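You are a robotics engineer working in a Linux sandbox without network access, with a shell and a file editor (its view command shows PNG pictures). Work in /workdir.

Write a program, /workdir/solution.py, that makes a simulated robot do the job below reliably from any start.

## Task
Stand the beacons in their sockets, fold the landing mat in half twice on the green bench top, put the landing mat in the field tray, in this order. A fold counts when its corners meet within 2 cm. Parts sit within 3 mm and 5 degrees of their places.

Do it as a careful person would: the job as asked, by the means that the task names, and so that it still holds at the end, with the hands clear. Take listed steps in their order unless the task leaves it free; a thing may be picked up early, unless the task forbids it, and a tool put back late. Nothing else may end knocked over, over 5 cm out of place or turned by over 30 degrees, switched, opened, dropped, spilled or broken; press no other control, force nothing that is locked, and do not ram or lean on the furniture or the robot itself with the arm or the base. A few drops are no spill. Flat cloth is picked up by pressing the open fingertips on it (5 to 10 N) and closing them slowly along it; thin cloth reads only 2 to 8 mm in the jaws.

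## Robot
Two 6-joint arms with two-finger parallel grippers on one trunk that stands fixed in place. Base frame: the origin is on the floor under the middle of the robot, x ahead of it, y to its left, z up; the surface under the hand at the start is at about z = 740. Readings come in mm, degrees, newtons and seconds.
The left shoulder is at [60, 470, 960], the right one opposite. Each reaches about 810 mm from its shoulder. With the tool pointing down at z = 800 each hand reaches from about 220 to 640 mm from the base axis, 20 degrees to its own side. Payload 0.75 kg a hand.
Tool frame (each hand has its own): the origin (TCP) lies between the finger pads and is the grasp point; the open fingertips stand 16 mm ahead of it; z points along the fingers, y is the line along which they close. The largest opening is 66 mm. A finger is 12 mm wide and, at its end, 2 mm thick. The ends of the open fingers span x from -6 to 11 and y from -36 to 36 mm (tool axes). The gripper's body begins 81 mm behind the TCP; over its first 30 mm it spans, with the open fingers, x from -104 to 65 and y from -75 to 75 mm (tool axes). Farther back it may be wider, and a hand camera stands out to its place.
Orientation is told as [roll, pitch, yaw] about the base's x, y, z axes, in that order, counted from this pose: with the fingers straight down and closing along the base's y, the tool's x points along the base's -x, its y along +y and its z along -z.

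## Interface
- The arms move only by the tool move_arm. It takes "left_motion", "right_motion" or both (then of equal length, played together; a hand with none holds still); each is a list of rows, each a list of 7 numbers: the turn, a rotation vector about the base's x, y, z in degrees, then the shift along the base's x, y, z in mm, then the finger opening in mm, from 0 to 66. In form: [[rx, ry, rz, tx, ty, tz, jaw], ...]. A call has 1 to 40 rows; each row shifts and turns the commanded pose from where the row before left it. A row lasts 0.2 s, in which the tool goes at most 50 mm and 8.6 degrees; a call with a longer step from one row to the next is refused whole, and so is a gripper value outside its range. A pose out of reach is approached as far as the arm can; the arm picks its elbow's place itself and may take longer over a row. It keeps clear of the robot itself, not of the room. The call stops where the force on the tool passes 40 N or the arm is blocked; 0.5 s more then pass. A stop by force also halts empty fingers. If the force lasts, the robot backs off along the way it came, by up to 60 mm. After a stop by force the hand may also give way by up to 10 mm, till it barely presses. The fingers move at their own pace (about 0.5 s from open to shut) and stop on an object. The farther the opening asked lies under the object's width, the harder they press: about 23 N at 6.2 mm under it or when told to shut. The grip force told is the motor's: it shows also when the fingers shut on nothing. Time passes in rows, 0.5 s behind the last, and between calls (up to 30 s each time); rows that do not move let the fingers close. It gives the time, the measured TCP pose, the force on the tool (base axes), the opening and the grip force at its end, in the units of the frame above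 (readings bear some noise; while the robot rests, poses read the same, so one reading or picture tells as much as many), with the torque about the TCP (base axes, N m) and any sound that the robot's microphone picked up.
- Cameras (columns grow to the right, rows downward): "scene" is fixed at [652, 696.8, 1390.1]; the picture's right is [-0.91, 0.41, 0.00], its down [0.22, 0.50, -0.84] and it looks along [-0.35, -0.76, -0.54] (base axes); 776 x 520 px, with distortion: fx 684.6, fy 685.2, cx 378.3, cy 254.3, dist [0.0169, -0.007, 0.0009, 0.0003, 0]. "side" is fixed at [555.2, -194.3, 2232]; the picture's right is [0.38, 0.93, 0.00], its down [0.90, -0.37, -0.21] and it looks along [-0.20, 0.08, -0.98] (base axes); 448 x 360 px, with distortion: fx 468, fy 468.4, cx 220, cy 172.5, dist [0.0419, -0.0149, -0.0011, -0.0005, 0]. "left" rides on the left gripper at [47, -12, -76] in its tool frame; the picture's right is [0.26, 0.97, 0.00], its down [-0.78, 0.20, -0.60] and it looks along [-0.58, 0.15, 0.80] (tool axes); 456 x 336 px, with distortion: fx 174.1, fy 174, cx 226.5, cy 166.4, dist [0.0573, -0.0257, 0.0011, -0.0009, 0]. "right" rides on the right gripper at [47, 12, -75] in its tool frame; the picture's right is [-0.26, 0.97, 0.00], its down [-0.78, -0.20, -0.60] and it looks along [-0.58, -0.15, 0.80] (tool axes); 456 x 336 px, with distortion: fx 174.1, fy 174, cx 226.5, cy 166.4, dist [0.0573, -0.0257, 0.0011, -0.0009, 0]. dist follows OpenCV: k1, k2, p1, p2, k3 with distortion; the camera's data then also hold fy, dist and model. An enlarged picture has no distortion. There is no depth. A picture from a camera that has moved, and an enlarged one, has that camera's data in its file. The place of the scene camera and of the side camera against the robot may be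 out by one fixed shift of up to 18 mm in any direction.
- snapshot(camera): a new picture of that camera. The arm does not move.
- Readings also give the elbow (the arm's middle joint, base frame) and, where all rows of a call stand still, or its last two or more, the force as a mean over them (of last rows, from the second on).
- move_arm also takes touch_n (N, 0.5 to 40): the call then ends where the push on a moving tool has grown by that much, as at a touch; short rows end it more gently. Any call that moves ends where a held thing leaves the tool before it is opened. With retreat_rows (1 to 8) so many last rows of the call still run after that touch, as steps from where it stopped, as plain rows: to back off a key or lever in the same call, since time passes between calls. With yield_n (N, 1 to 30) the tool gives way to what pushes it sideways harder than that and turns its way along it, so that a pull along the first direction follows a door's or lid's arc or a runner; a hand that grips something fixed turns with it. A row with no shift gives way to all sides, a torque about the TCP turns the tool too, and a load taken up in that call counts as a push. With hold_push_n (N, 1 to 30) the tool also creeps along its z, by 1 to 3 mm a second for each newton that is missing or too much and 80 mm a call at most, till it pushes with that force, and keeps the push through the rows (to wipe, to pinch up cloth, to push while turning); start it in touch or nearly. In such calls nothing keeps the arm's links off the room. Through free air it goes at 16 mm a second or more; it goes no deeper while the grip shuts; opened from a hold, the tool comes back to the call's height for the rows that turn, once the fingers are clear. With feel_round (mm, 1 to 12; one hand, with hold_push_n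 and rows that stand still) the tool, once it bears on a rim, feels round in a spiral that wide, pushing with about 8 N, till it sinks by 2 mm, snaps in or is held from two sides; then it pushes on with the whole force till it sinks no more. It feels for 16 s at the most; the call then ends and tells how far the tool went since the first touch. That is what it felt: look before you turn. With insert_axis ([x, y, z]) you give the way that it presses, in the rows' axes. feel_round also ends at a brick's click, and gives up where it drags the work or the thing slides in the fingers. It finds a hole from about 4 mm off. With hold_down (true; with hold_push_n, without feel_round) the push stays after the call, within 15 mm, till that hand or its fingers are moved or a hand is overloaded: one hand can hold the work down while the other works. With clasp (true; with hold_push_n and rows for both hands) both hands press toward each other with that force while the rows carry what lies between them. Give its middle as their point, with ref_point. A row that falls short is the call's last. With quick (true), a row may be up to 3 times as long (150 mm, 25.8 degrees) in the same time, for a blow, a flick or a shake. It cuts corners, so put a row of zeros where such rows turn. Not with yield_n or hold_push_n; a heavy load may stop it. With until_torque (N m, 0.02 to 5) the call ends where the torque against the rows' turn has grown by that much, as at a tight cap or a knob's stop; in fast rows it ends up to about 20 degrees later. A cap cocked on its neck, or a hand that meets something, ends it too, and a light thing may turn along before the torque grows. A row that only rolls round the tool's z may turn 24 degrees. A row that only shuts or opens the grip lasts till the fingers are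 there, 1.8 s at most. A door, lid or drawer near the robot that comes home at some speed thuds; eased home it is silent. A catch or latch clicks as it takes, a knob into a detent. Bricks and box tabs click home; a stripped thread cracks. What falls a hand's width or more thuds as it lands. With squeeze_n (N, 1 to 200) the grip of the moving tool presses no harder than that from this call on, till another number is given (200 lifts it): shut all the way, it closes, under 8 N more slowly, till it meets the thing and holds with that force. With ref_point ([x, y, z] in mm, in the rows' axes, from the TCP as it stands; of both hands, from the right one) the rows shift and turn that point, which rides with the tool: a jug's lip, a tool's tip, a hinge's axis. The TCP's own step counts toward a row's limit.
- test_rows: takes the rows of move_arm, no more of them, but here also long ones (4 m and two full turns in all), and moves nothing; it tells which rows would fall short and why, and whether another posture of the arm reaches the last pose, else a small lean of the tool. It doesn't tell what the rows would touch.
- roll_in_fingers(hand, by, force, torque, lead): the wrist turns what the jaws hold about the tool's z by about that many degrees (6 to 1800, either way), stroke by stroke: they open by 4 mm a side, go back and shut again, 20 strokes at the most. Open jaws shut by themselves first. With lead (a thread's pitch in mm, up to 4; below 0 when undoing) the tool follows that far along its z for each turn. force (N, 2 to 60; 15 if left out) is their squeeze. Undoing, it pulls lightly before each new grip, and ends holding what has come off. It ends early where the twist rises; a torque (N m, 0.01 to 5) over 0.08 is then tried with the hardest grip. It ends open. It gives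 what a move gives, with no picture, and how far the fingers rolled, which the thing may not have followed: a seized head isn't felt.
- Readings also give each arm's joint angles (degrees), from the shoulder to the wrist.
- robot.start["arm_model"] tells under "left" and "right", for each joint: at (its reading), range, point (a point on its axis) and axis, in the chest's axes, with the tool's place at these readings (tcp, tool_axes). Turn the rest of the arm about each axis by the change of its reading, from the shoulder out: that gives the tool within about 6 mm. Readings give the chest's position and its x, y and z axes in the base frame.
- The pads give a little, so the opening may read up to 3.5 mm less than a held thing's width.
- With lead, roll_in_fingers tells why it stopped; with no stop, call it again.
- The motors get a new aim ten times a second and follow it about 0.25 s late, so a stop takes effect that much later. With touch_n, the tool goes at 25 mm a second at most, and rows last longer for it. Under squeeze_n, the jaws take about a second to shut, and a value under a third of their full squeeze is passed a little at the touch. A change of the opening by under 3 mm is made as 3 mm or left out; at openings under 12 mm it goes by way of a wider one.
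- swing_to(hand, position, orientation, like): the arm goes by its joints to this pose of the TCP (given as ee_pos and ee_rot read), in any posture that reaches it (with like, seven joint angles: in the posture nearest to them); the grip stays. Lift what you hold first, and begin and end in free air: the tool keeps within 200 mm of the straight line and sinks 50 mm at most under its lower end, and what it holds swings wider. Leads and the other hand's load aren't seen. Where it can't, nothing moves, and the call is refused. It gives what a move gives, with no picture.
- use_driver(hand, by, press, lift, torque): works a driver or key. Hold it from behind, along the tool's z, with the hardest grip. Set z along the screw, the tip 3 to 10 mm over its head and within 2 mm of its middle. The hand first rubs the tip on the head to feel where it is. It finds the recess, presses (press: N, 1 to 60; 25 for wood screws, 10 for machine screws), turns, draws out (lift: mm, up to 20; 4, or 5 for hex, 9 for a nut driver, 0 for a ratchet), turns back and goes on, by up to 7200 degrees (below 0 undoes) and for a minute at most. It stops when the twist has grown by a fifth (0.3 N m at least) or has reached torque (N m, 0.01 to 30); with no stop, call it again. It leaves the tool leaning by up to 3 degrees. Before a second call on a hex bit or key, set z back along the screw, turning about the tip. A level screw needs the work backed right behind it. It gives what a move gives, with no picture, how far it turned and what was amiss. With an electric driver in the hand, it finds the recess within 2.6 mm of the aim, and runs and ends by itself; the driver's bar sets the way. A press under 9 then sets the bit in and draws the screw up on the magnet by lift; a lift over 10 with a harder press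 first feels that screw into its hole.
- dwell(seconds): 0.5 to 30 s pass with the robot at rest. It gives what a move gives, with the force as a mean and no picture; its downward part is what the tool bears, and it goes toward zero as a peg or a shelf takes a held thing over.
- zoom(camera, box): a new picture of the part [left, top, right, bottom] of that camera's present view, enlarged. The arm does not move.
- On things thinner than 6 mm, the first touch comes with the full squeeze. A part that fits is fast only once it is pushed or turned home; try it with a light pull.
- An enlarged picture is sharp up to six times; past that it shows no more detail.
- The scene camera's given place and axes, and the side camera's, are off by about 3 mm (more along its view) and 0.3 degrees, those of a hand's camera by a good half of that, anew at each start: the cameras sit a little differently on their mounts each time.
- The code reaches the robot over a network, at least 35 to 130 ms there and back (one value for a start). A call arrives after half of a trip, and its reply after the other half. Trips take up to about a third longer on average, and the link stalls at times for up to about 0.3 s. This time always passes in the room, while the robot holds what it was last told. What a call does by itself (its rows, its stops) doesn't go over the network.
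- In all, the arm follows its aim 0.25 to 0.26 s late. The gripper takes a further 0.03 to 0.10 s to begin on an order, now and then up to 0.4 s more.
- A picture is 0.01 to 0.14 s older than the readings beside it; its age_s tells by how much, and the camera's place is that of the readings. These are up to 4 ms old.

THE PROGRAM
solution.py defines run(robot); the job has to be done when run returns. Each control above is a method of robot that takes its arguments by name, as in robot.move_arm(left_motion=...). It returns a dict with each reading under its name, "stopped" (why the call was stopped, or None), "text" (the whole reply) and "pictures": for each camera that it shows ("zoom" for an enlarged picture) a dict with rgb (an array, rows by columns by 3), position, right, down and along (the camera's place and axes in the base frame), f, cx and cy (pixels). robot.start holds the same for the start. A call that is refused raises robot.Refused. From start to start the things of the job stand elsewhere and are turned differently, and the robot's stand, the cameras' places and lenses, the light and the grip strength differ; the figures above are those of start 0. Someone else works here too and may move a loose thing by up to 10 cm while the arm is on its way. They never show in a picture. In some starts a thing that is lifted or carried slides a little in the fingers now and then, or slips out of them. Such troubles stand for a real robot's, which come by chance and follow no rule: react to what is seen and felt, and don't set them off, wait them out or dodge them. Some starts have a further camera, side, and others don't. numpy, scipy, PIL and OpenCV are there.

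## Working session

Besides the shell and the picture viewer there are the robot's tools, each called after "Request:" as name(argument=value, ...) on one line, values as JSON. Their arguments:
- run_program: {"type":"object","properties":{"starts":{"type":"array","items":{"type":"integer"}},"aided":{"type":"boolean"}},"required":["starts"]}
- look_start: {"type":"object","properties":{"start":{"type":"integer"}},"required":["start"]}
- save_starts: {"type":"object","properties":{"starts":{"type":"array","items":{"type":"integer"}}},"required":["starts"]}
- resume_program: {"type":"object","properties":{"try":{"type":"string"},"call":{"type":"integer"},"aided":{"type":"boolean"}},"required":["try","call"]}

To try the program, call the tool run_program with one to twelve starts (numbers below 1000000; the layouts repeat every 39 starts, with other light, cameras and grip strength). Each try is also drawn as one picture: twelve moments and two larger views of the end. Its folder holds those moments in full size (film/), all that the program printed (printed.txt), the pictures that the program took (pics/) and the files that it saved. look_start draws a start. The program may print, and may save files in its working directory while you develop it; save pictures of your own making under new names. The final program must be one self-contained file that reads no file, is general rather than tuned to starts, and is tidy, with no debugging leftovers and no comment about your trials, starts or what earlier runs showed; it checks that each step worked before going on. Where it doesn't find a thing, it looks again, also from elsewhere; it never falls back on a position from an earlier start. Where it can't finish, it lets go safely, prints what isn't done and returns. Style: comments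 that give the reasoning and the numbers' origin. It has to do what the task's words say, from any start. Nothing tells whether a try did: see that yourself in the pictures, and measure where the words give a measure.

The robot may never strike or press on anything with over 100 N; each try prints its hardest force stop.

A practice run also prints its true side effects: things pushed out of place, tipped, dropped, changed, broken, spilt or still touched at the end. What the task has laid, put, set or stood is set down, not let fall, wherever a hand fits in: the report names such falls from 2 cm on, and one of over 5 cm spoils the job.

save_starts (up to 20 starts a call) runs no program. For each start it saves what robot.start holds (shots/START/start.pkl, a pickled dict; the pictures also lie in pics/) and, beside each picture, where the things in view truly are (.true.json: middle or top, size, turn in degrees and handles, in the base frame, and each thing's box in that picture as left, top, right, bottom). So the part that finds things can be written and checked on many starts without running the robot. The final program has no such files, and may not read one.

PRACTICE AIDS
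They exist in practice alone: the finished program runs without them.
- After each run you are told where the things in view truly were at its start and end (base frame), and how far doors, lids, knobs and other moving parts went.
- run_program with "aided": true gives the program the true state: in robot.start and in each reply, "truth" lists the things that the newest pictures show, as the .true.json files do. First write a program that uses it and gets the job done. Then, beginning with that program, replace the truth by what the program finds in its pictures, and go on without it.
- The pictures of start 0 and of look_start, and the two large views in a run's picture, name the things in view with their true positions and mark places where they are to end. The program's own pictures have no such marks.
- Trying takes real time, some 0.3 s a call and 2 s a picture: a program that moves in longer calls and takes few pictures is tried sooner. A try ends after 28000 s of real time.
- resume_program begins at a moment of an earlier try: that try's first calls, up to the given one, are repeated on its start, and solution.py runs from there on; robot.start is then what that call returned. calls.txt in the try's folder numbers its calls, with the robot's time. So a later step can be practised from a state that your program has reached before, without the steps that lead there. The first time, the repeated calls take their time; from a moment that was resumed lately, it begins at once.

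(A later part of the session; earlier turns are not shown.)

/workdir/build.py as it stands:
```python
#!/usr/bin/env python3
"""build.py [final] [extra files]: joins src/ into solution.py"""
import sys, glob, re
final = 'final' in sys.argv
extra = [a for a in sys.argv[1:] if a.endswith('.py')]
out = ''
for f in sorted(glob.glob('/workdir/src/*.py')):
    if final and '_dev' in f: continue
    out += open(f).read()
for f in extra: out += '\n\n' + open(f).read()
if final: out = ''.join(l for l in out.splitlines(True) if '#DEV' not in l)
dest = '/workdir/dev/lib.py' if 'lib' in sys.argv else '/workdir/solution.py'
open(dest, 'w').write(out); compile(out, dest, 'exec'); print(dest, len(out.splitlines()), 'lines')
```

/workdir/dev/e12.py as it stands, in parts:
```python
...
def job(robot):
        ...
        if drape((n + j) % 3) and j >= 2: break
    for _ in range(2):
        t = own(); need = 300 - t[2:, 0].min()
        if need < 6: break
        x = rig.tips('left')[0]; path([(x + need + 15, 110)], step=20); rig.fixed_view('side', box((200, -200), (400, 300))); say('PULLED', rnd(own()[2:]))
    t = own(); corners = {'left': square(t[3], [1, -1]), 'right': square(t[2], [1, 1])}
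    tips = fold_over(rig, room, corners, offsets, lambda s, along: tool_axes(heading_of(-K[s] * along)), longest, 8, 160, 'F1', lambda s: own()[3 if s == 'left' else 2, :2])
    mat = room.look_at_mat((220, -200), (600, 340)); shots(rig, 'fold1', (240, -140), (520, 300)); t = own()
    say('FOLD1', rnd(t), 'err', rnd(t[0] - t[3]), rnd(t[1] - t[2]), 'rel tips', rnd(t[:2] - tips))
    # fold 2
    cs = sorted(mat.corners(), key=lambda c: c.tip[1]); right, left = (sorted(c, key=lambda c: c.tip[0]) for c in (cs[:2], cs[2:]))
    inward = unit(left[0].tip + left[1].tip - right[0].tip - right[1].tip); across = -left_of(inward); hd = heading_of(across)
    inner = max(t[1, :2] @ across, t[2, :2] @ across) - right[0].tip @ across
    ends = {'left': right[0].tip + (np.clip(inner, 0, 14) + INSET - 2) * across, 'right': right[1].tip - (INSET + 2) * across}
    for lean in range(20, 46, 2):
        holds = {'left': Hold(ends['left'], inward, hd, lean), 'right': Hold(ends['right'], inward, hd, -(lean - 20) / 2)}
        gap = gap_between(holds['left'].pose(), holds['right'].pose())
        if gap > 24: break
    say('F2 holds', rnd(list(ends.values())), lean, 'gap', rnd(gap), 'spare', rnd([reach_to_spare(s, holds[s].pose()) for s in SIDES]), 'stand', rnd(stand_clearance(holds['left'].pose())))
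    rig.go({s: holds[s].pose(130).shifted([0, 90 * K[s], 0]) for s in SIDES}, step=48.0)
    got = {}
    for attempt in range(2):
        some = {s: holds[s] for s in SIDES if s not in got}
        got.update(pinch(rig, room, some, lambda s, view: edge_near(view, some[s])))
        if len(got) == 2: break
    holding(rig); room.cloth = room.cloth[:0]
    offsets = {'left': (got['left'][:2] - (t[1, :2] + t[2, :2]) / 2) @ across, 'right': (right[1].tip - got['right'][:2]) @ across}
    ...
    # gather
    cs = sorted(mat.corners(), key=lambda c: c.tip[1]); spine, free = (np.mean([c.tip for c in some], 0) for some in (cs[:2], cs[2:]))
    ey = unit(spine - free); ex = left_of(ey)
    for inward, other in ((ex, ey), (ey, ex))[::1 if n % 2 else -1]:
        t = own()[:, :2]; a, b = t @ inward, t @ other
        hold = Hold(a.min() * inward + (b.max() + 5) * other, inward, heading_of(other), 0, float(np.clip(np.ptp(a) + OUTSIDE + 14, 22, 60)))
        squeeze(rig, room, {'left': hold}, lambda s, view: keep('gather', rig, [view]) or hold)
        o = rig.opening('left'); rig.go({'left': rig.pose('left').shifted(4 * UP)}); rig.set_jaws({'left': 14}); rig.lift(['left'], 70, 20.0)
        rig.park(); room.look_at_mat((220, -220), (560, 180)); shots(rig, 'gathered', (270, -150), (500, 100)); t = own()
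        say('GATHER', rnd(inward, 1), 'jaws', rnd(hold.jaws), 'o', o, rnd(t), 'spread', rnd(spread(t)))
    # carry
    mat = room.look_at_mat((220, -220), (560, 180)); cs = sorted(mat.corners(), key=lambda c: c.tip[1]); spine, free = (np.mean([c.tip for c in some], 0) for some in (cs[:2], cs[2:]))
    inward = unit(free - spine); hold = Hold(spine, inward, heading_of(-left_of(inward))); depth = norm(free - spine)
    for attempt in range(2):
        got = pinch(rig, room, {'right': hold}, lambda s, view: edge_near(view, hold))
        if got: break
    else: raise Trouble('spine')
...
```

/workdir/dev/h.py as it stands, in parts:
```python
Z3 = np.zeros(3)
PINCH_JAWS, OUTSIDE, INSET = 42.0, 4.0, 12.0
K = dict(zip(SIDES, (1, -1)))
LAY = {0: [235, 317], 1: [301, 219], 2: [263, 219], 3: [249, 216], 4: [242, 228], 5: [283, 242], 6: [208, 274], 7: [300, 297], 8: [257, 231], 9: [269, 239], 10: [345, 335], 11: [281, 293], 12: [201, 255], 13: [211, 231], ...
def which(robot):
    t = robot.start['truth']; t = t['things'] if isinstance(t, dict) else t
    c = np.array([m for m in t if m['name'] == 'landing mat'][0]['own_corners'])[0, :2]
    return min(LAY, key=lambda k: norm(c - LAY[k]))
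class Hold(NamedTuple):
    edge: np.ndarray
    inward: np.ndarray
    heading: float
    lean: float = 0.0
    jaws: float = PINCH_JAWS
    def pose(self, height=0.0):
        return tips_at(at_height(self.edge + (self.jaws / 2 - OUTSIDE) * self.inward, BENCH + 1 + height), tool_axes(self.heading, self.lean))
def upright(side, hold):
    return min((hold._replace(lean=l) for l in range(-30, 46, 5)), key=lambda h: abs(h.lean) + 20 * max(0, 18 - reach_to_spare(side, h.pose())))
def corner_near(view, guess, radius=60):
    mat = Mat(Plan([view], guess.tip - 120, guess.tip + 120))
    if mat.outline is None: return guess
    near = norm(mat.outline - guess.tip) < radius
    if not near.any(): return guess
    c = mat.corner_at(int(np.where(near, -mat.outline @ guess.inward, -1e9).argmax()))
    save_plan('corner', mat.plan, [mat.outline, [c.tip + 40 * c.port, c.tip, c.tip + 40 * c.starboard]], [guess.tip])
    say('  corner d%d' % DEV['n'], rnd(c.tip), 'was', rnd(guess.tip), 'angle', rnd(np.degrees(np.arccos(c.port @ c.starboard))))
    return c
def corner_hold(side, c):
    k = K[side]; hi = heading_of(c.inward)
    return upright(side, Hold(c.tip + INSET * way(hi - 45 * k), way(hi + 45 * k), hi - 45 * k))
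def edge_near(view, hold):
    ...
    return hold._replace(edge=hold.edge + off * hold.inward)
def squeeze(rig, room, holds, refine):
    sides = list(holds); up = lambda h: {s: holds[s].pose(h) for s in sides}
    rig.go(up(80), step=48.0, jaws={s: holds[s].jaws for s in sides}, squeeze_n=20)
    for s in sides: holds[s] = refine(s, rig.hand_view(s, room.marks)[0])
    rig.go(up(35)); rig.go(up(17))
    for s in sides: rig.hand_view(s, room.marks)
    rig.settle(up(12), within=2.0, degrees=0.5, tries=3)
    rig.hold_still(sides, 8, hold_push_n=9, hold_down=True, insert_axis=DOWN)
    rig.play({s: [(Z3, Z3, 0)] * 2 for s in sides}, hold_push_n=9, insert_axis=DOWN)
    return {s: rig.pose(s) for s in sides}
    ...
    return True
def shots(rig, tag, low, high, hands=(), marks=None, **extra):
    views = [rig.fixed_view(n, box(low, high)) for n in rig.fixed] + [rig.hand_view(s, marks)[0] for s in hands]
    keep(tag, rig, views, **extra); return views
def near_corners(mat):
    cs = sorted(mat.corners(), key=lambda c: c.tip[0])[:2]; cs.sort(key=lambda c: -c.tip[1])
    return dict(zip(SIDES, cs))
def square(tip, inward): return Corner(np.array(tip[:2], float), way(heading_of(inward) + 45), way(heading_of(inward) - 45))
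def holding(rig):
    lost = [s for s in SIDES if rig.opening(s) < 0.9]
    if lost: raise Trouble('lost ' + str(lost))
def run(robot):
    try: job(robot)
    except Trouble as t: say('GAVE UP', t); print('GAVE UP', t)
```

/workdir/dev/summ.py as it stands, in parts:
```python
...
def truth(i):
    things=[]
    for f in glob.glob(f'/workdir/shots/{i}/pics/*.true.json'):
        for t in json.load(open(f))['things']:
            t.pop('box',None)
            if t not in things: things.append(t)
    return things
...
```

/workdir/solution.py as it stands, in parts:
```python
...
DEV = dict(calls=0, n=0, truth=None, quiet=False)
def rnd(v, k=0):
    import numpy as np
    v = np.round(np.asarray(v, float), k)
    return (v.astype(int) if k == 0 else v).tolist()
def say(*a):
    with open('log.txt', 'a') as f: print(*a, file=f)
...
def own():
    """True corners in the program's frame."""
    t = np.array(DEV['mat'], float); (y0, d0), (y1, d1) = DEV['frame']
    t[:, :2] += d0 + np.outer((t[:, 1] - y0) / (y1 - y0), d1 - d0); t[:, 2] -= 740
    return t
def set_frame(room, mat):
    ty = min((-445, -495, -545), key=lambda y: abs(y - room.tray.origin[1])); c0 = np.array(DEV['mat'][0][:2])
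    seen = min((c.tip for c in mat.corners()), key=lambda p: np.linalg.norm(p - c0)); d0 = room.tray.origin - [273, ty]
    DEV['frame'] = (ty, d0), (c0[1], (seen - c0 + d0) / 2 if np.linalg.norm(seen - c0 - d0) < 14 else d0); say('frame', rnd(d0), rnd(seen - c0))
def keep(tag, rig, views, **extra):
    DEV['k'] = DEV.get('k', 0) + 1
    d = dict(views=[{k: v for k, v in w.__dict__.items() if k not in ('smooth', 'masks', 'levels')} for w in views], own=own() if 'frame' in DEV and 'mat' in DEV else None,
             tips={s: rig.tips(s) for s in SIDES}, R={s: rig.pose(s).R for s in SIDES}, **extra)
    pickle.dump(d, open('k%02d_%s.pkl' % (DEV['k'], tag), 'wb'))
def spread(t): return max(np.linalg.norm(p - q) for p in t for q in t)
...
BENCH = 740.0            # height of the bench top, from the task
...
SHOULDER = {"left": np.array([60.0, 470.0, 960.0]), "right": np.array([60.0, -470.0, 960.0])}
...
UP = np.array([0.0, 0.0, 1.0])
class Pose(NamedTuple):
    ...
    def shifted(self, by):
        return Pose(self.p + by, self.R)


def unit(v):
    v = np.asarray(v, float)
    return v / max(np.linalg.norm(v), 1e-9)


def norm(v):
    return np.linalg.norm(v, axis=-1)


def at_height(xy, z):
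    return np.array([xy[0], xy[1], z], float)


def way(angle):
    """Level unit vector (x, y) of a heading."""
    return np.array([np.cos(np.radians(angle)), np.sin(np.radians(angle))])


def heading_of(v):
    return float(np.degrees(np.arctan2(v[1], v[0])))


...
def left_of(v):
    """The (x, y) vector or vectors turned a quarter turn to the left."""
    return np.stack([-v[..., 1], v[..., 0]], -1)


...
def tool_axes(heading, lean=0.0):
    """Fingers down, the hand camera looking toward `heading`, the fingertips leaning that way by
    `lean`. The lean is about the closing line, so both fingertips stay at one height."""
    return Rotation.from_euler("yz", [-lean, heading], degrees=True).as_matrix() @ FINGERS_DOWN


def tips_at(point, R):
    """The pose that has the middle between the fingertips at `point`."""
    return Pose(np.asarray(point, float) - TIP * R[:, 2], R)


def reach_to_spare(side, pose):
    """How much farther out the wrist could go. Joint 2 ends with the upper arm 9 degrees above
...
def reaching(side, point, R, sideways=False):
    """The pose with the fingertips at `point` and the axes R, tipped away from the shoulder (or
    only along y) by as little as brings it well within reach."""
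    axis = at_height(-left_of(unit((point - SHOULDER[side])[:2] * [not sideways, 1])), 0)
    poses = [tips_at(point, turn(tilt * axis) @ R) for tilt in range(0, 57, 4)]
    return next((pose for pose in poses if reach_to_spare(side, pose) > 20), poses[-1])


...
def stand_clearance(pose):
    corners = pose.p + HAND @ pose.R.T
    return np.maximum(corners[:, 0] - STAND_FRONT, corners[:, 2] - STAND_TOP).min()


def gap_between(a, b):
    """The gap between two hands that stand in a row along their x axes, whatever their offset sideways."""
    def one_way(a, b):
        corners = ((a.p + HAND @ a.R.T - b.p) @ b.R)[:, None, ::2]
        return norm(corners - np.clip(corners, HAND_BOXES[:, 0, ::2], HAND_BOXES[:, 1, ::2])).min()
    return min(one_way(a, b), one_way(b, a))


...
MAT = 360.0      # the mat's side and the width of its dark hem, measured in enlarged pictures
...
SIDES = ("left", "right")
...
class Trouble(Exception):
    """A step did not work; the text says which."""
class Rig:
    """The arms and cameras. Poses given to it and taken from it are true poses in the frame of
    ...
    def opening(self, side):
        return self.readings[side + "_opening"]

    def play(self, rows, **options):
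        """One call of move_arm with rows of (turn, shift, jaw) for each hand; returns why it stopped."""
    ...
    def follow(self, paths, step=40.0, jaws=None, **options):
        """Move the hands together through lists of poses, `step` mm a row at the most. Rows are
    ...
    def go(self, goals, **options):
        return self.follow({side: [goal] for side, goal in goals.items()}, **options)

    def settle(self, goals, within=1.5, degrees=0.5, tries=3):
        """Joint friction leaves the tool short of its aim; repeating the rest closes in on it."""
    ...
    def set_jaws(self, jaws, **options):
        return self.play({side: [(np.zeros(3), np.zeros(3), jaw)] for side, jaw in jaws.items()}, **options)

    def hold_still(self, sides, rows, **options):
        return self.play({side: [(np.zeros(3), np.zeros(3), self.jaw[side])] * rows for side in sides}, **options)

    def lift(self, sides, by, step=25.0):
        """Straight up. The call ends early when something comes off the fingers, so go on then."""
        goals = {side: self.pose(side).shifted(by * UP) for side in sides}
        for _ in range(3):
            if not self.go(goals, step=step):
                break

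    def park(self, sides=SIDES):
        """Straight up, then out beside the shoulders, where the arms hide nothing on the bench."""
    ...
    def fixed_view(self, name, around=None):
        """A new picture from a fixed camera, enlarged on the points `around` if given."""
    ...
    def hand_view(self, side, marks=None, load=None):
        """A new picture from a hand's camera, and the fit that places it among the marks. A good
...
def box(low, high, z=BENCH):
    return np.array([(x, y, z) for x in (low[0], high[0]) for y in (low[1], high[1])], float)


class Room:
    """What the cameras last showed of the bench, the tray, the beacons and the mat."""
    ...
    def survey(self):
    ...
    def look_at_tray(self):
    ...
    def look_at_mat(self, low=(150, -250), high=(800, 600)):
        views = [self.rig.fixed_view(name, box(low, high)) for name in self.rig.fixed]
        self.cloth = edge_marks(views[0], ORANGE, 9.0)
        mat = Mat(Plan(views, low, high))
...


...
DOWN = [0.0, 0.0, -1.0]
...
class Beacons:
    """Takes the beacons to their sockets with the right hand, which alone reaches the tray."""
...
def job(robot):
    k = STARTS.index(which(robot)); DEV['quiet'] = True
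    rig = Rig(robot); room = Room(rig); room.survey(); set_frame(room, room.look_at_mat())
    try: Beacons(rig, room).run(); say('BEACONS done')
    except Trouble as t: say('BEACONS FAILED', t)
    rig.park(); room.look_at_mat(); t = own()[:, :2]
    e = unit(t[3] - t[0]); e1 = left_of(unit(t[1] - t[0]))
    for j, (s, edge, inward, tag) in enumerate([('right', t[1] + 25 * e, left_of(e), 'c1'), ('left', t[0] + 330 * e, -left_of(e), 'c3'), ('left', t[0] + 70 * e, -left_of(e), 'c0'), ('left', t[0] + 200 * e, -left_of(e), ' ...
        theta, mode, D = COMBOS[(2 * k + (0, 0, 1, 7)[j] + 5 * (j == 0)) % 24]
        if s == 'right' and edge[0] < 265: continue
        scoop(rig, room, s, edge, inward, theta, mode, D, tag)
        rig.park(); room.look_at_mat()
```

```bash
cd /workdir && cat > src/50_pinch.py <<'EOF'


# ---------------------------------------------------------------- taking hold of cloth

PINCH_JAWS = 46.0      # narrower pinches only push the cloth together; wider ones crease more of it
OUTSIDE = 4.0          # the outer finger stands on the bench, this far off the edge
INSET = 13.0           # from a corner along its edge: the whole 12 mm finger stays on the cloth
CLOTH = 0.9            # held cloth reads 1.1 to 2.2 mm, empty jaws read 0
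OUTWARD = {"left": 1, "right": -1}


class Hold(NamedTuple):
    """A pinch across an edge: a point on the edge, the direction into the cloth, and the hand's stance."""
    edge: np.ndarray
    inward: np.ndarray
    heading: float
    lean: float = 0.0
    jaws: float = PINCH_JAWS

    def pose(self, height=0.0):
        middle = self.edge + (self.jaws / 2 - OUTSIDE) * self.inward
        return tips_at(at_height(middle, BENCH + 1 + height), tool_axes(self.heading, self.lean))

    def within_reach(self, side):
        """The same pinch with the least lean that lets the arm get there."""
        return min((self._replace(lean=lean) for lean in range(-40, 46, 5)),
                   key=lambda hold: abs(hold.lean) + 20 * max(0, 18 - reach_to_spare(side, hold.pose())))


def squeeze(rig, room, side, hold, refine, push=10, to=0.0):
    """Come down on an edge, press and close to the opening `to`. `refine` may better the hold
    from the hand's picture. Returns the hold as it was taken."""
    over = lambda height: {side: hold.pose(height)}
    rig.lift([side], max(0.0, BENCH + 70 - rig.tips(side)[2]))
    rig.go(over(80), step=48.0, jaws={side: hold.jaws}, squeeze_n=20)
    hold = refine(rig.hand_view(side, room.marks)[0], hold)
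    rig.go(over(40))
    rig.go(over(22))
    rig.hand_view(side, room.marks)
    # Both fingertips must land together, so the closing line has to be level within a degree.
    for height in (16, 12, 9):
        rig.go(over(height))
    # The soft arm needs some 25 mm of creep to cross the gap and build up the push.
    rig.hold_still([side], 13, hold_push_n=push, hold_down=True, insert_axis=DOWN)
    say('  DOWN', side, 'off', rnd(hold.pose().R.T @ (rig.pose(side).p - hold.pose().p), 1), 'level %.1f' % np.degrees(rig.pose(side).R[2, 1]))  #DEV
    rig.play({side: [(np.zeros(3), np.zeros(3), to)] * 2}, hold_push_n=push, insert_axis=DOWN)
    return hold


def pinch(rig, room, side, hold, refine, push=10):
    """Pinch an edge and ease off the bench; returns the hold and where the fingertips closed, or
    None if they are empty."""
    hold = squeeze(rig, room, side, hold, refine, push)
    tips = rig.tips(side)
    if rig.readings[side + "_finger_force"] < 12:      # the gripper stopped at the first touch
        rig.play({side: [(np.zeros(3), np.zeros(3), jaw) for jaw in (3.5, 0)]})
    rig.lift([side], 22, 11.0)
    say('PINCH', side, rig.opening(side), 'g', rig.readings[side + "_finger_force"])  #DEV
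    return (hold, tips[:2]) if rig.opening(side) > CLOTH else None
EOF
python3 - <<'EOF'
s=open('/workdir/dev/h.py').read()
a=s.index("class Hold"); b=s.index("def corner_near")
s=s[:a]+s[b:]
a=s.index("def squeeze"); b=s.index("def shots")
s=s[:a]+s[b:]
s=s.replace("PINCH_JAWS, OUTSIDE, INSET = 42.0, 4.0, 12.0\n","").replace("return upright(side, Hold(c.tip + INSET * way(hi - 45 * k), way(hi + 45 * k), hi - 45 * k))","return Hold(c.tip + INSET * way(hi - 45 * k), way(hi + 45 * k), hi - 45 * k).within_reach(side)")
s+='''
def predrag(rig, room, mat):
    corners = near_corners(mat)
    need = {s: 8 - stand_clearance(corner_hold(s, corners[s]).pose()) for s in SIDES}
    if max(need.values()) < 0: return False
    far = sorted(sorted(mat.corners(), key=lambda c: c.tip[0])[2:], key=lambda c: -c.tip[1])
    point = far[0].tip + 85 * unit(far[1].tip - far[0].tip) + 26 * unit(corners['left'].tip - far[0].tip)
    d = unit(sum(max(need[s], 0) * unit(point - corners[s].tip) for s in SIDES))
    point = at_height(point, BENCH + 1); end = point + at_height(d * (max(need.values()) + 22) / d[0], 0); side = 'left'
    pose = tips_at(point, reaching(side, end, tool_axes(heading_of(point - SHOULDER[side]))).R)
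    rig.go({side: pose.shifted(100 * UP)}, step=48.0, jaws={side: 14}); rig.hand_view(side, room.marks)
    rig.go({side: pose.shifted(45 * UP)}); rig.go({side: pose.shifted(16 * UP)})
    rig.hold_still([side], 10, hold_push_n=4, insert_axis=DOWN)
    rig.go({side: rig.pose(side).shifted(end - point)}, step=10.0, hold_push_n=4, insert_axis=DOWN)
    rig.lift([side], 85, 30.0)
    say('PREDRAG', rnd(list(need.values())), rnd(point), rnd(end))
    return True
def fold_over(rig, room, corners, offsets, axes, longest, flop, width, tag, truth):
    def over(d, h):
        a, b = (corners[s].tip for s in SIDES); along = unit(a - b)
        back = left_of(along) * np.sign(left_of(along) @ corners['left'].inward + left_of(along) @ corners['right'].inward)
        extra = max(0.0, norm(a - b) - offsets['left'] - offsets['right'] - longest) / 2
        return {s: reaching(s, at_height(corners[s].tip - K[s] * (offsets[s] + extra) * along + (d + flop) * back, BENCH + h), axes(s, along), tag == 'F2' and s == 'right') for s in SIDES}
    def path(pts, **kw):
        rig.follow({s: [over(*p)[s] for p in pts] for s in SIDES}, **kw); holding(rig)
    r = width - 14; arc = lambda a: (width - flop - r * np.cos(np.radians(a)), r * np.sin(np.radians(a)))
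    for pts in ([arc(100), arc(80)], [arc(50)]):
        path(pts, step=25)
        views = {s: rig.hand_view(s, room.marks)[0] for s in SIDES}
        keep(tag + 'look', rig, list(views.values()), guess={s: tuple(corners[s]) for s in SIDES})
        for s in SIDES:
            c = corner_near(views[s], corners[s], 45); t = truth(s)
            say('AIM', tag, s, 'seen-true', rnd(c.tip - t) if t is not None else None)
            corners[s] = square(c.tip if t is None or norm(c.tip - t) < 10 else t, corners[s].inward)
    path([arc(28), (5, 30)], step=18); path([(0, 16)]); rig.settle(over(0, 8), within=2.5, degrees=2, tries=2); holding(rig)
    keep(tag + 'before', rig, [rig.hand_view(s)[0] for s in SIDES])
    tips = np.array([rig.tips(s) for s in SIDES]) - [0, 0, 740]; say(tag + 'BEFORE', rnd(own()), 'tips', rnd(tips), 'aim', rnd([corners[s].tip for s in SIDES]), 'off', rnd(list(offsets.values())))
    rig.set_jaws(dict.fromkeys(SIDES, 16))
    rig.lift(SIDES, 80, 20.0)
    keep(tag + 'above', rig, [rig.hand_view(s)[0] for s in SIDES])
    rig.park()
    return tips
def opened(): return [m for m in DEV['truth'] if m['name'] == 'landing mat'][0]['lies_open']
def report(tag):
    t = own(); say(tag, rnd(t - [*t[:, :2].mean(0), 0]), 'at', rnd(t[:, :2].mean(0)), 'spread', rnd(spread(t)), 'flat', rnd(spread(t[:, :2])), 'open', opened())
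'''
open('/workdir/dev/h.py','w').write(s)
EOF
cat > dev/e14.py <<'EOF'
STARTS = [38, 13, 18, 12, 0, 4, 5, 10, 29, 31, 21, 9]
def job(robot):
    n = STARTS.index(which(robot)); DEV['quiet'] = True
    XH, wiggle = (620, 520, 620)[n % 3], n % 3 == 2
    inset2, jaws2, push2 = (20, 14)[n // 6], (46, 60)[n % 2], (10, 17)[n // 2 % 2]
    say('VAR', XH, wiggle, inset2, jaws2, push2)
    rig = Rig(robot); room = Room(rig); room.survey(); set_frame(room, room.look_at_mat())
    Beacons(rig, room).run(); say('BEACONS done', rig.readings['clock'])
    rig.park(); mat = room.look_at_mat()
    for _ in range(3):
        if not predrag(rig, room, mat): break
        rig.park(); mat = room.look_at_mat()
    corners = near_corners(mat); got = {}; offsets = {}
    for s in ('right', 'left'):
        def refine(view, hold):
            corners[s] = corner_near(view, corners[s]); return corner_hold(s, corners[s])
        for attempt in range(3):
            got[s] = pinch(rig, room, s, corner_hold(s, corners[s]), refine)
            if got[s]: break
        else: raise Trouble('P1')
        offsets[s] = (got[s][1] - corners[s].tip) @ way(got[s][0].heading)
        room.cloth = room.cloth[norm(room.cloth[:, :2] - corners[s].tip) > 220]
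    room.cloth = room.cloth[:0]
    yc = 80; longest = MAT - sum(offsets.values()) - 3
    def both(x, h, slack=0, dy=0): return {s: reaching(s, np.array([x, yc + dy + k * (longest - slack) / 2, BENCH + h]), tool_axes(-90 * k)) for s, k in K.items()}
    def path(pts, **kw): rig.follow({s: [both(*p)[s] for p in pts] for s in SIDES}, **kw); holding(rig)
    rig.go({s: rig.pose(s).shifted([30, 0, 130]) for s in SIDES}, step=30)
    path([(420, 300, 20), (480, 385, 10), (XH, 380)], step=30); rig.hold_still(SIDES, 6)
    rig.fixed_view('side', box((200, -200), (400, 300))); t = own(); say('HANG', rnd(t), rnd(norm(t[2] - t[3])))
    path([(XH - 15, 312), (XH - 165, 160)], step=30)
    rig.fixed_view('side', box((200, -200), (400, 300))); t = own(); say('TOUCH', rnd(t[2:]), rnd(norm(t[2] - t[3])))
    xs = np.linspace(XH - 165, 240, 7)[1:]
    path([(x, 145, 0, 16 * (-1)**j * wiggle * (j < 5)) for j, x in enumerate(xs)], step=25)
    shots(rig, 'laid', (350, -160), (560, 320), SIDES, room.marks); t = own()
    say('LAID', rnd(t[2:]), 'spacing', rnd(norm(t[2] - t[3])))
    corners = {'left': square(t[3], [-1, -1]), 'right': square(t[2], [-1, 1])}
    tips = fold_over(rig, room, corners, offsets, lambda s, along: tool_axes(heading_of(-K[s] * along)), longest, 12, 161, 'F1', lambda s: own()[3 if s == 'left' else 2, :2])
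    mat = room.look_at_mat((200, -200), (600, 340)); shots(rig, 'fold1', (270, -130), (520, 290)); t = own()
    say('FOLD1', rnd(t), 'err', rnd(t[0] - t[3]), rnd(t[1] - t[2]), 'rel tips', rnd(t[:2] - tips), 'open', opened())
    # fold 2
    cs = sorted(mat.corners(), key=lambda c: c.tip[1]); right, left = (sorted(c, key=lambda c: c.tip[0]) for c in (cs[:2], cs[2:]))
    inward = unit(left[0].tip + left[1].tip - right[0].tip - right[1].tip); across = -left_of(inward); hd = heading_of(across)
    stack = (min(t[1, :2] @ across, t[2, :2] @ across) - inset2) * across + min(t[1, :2] @ inward, t[2, :2] @ inward) * inward
    for lean in range(14, 46, 2):
        holds = {'left': Hold(right[0].tip + (INSET + 1) * across, inward, hd, lean), 'right': Hold(stack, inward, hd, -max(0, lean - 28) / 2, jaws2)}
        gap = gap_between(holds['left'].pose(), holds['right'].pose())
        if gap > 24 and reach_to_spare('left', holds['left'].pose()) > 15: break
    say('F2 holds', rnd([h.edge for h in holds.values()]), lean, 'gap', rnd(gap), 'spare', rnd([reach_to_spare(s, holds[s].pose()) for s in SIDES]), 'stand', rnd(stand_clearance(holds['left'].pose())))
    got = {}
    for s in ('right', 'left'):
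        rig.go({s: holds[s].pose(130).shifted([0, 110 * K[s], 0])}, step=48.0)
        def refine(view, hold): keep('P3' + s, rig, [view], hold=tuple(hold)); return edge_near(view, hold)
        for attempt in range(2):
            got[s] = pinch(rig, room, s, holds[s], refine, push2 if s == 'right' else 10)
            if got[s]: break
        else: raise Trouble('P3')
        room.cloth = room.cloth[room.cloth[:, 1] > 100]
    room.cloth = room.cloth[:0]; shots(rig, 'P3held', (380, -150), (520, -20), SIDES); say('P3 rel', rnd(own()[1:3] - rig.tips('right') + [0, 0, 740]))
    offsets = {'left': (got['left'][1] - right[0].tip) @ across, 'right': ((t[1, :2] + t[2, :2]) / 2 - got['right'][1]) @ across}
    longest = norm(got['left'][1] - got['right'][1])
    axes = lambda s, along: tool_axes(heading_of(-along), holds[s].lean)
    def pair(y, h):
        x = max(got['left'][1][0], 295)
        return {s: reaching(s, np.array([x + (s == 'right') * longest, y, BENCH + h]), axes(s, np.array([-1.0, 0]))) for s in SIDES}
    def path2(pts, **kw): rig.follow({s: [pair(*p)[s] for p in pts] for s in SIDES}, **kw); holding(rig)
    y0 = got['left'][1][1]
    path2([(y0 - 10, 70), (-165, 150)], step=20); shots(rig, 'dragged', (260, -200), (520, 120), SIDES); say('DRAGGED', rnd(own()), 'rel', rnd(own()[1:3] - rig.tips('right') + [0, 0, 740]))
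    t = own(); end = (t[0, :2] + t[3, :2]) / 2
    corners = {'right': square(end, [-1, -1]), 'left': square(end - [norm(left[0].tip - left[1].tip), 0], [1, -1])}
    tips = fold_over(rig, room, corners, offsets, axes, longest, 12, 152, 'F2', lambda s: (own()[0, :2] + own()[3, :2]) / 2 if s == 'right' else None)
    mat = room.look_at_mat((220, -220), (560, 180)); t = own(); c = t[:, :2].mean(0); shots(rig, 'fold2', c - [190, 190], c + 40)
    say('F2 rel tips', rnd(t[1:3] - tips[1])); report('FOLD2')
    if spread(t) > 75: raise Trouble('fold 2')
    cs = sorted(mat.corners(), key=lambda c: c.tip[1]); ex = unit(max(cs[:2], key=lambda c: c.tip[0]).tip - min(cs[:2], key=lambda c: c.tip[0]).tip); ex = way(np.clip(heading_of(ex), -15, 15)); ey = left_of(ex)
    to = (12.0, 0.0, 12.0)[n // 4]
    for j in range(3):
        t = own()[:, :2]
        if spread(t) < 15: break
        out, other = (ex, ey) if np.ptp(t @ ex) > np.ptp(t @ ey) else (ey, ex)
        if n >= 8:
            i, k = max(itertools.combinations(range(4), 2), key=lambda p: norm(t[p[0]] - t[p[1]])); out = unit(t[i] - t[k]); out = out * np.sign(out @ (ex + ey)); other = left_of(out); other = other * np.sign(other @ (ex + ey))
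        a, b = t @ out, t @ other
        heading = heading_of(other * np.sign(other @ way(-40)))
        hold = Hold(a.max() * out + (b.mean() - 7) * other, -out, heading, 0, float(np.clip(np.ptp(a) + OUTSIDE + 10, 26, 64))).within_reach('left')
        squeeze(rig, room, 'left', hold, lambda view, hold: keep('gather', rig, [view]) or hold, 10, to)
        o = rig.opening('left')
        if to == 0: rig.go({'left': rig.pose('left').shifted(4 * UP)}); rig.set_jaws({'left': 14})
        rig.lift(['left'], 70, 20.0); rig.park(); c = own()[:, :2].mean(0); shots(rig, 'gathered', c - [190, 190], c + 40)
        say('GATHER out', rnd(out, 1), 'jaws', rnd(hold.jaws), 'lean', hold.lean, 'to', to, 'o', o); report('  ->')
    if n % 2:
        t = own(); p = at_height(t[t[:, 2].argmax(), :2] - 5 * (ex + ey), BENCH); pose = reaching('left', p, tool_axes(-45))
        rig.go({'left': pose.shifted(80 * UP)}, step=48.0, jaws={'left': 12}); rig.go({'left': pose.shifted(35 * UP)}); rig.hold_still(['left'], 16, hold_push_n=9, insert_axis=DOWN)
        rig.lift(['left'], 80, 20.0); rig.park(); shots(rig, 'pressed', c - [190, 190], c + 40); report('PRESSED')
    mat = room.look_at_mat((220, -220), (560, 180)); cs = sorted(mat.corners(), key=lambda c: c.tip[1]); spine, free = (np.mean([c.tip for c in some], 0) for some in (cs[:2], cs[2:]))
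    inward = ey; hold = Hold(spine, inward, heading_of(ex)); depth = (free - spine) @ ey
    for attempt in range(2):
        if pinch(rig, room, 'right', hold._replace(jaws=(46, 58)[attempt]), edge_near): break
    else: raise Trouble('spine')
    room.cloth = room.cloth[:0]; room.look_at_tray(); tray = room.tray; side = left_of(tray.ahead); R = tool_axes(heading_of(tray.ahead))
    at = lambda along, h: {'right': tips_at(at_height(tray.middle + along * side, BENCH + h), R)}
    H = (45, 60)[n % 2]; reach = (depth - 38) / 2 + 12
    rig.follow({'right': [at(a, h)['right'] for a, h in ((215, H), (150, H), (0, H), (-reach + 15, 35))]}, step=15)
    rig.settle(at(-reach - 12, 14), within=3, degrees=2)
    say('CARRIED', rig.opening('right')); rig.set_jaws({'right': 20}); rig.lift(['right'], 80, 20.0)
    rig.park(); shots(rig, 'end', tray.middle - 140, tray.middle + 140); report('END'); say('tray', rnd(tray.middle))
EOF
./build.py dev/h.py dev/e14.py && python3 -m pyflakes solution.py 2>/dev/null | head
```

```text
/workdir/solution.py 1462 lines
```

```bash
cd /workdir && ls && wc -l solution.py src/*.py dev/h.py dev/e14.py
```

```text
build.py
dev
pics
runs
shots
solution.py
src
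start0
view
  1462 solution.py
    63 src/05_dev.py
   152 src/10_geometry.py
   252 src/20_vision.py
   196 src/22_kit.py
    64 src/25_mat.py
   160 src/30_rig.py
    82 src/35_room.py
   239 src/40_beacons.py
    59 src/50_pinch.py
    86 dev/h.py
   105 dev/e14.py
  2920 total
```

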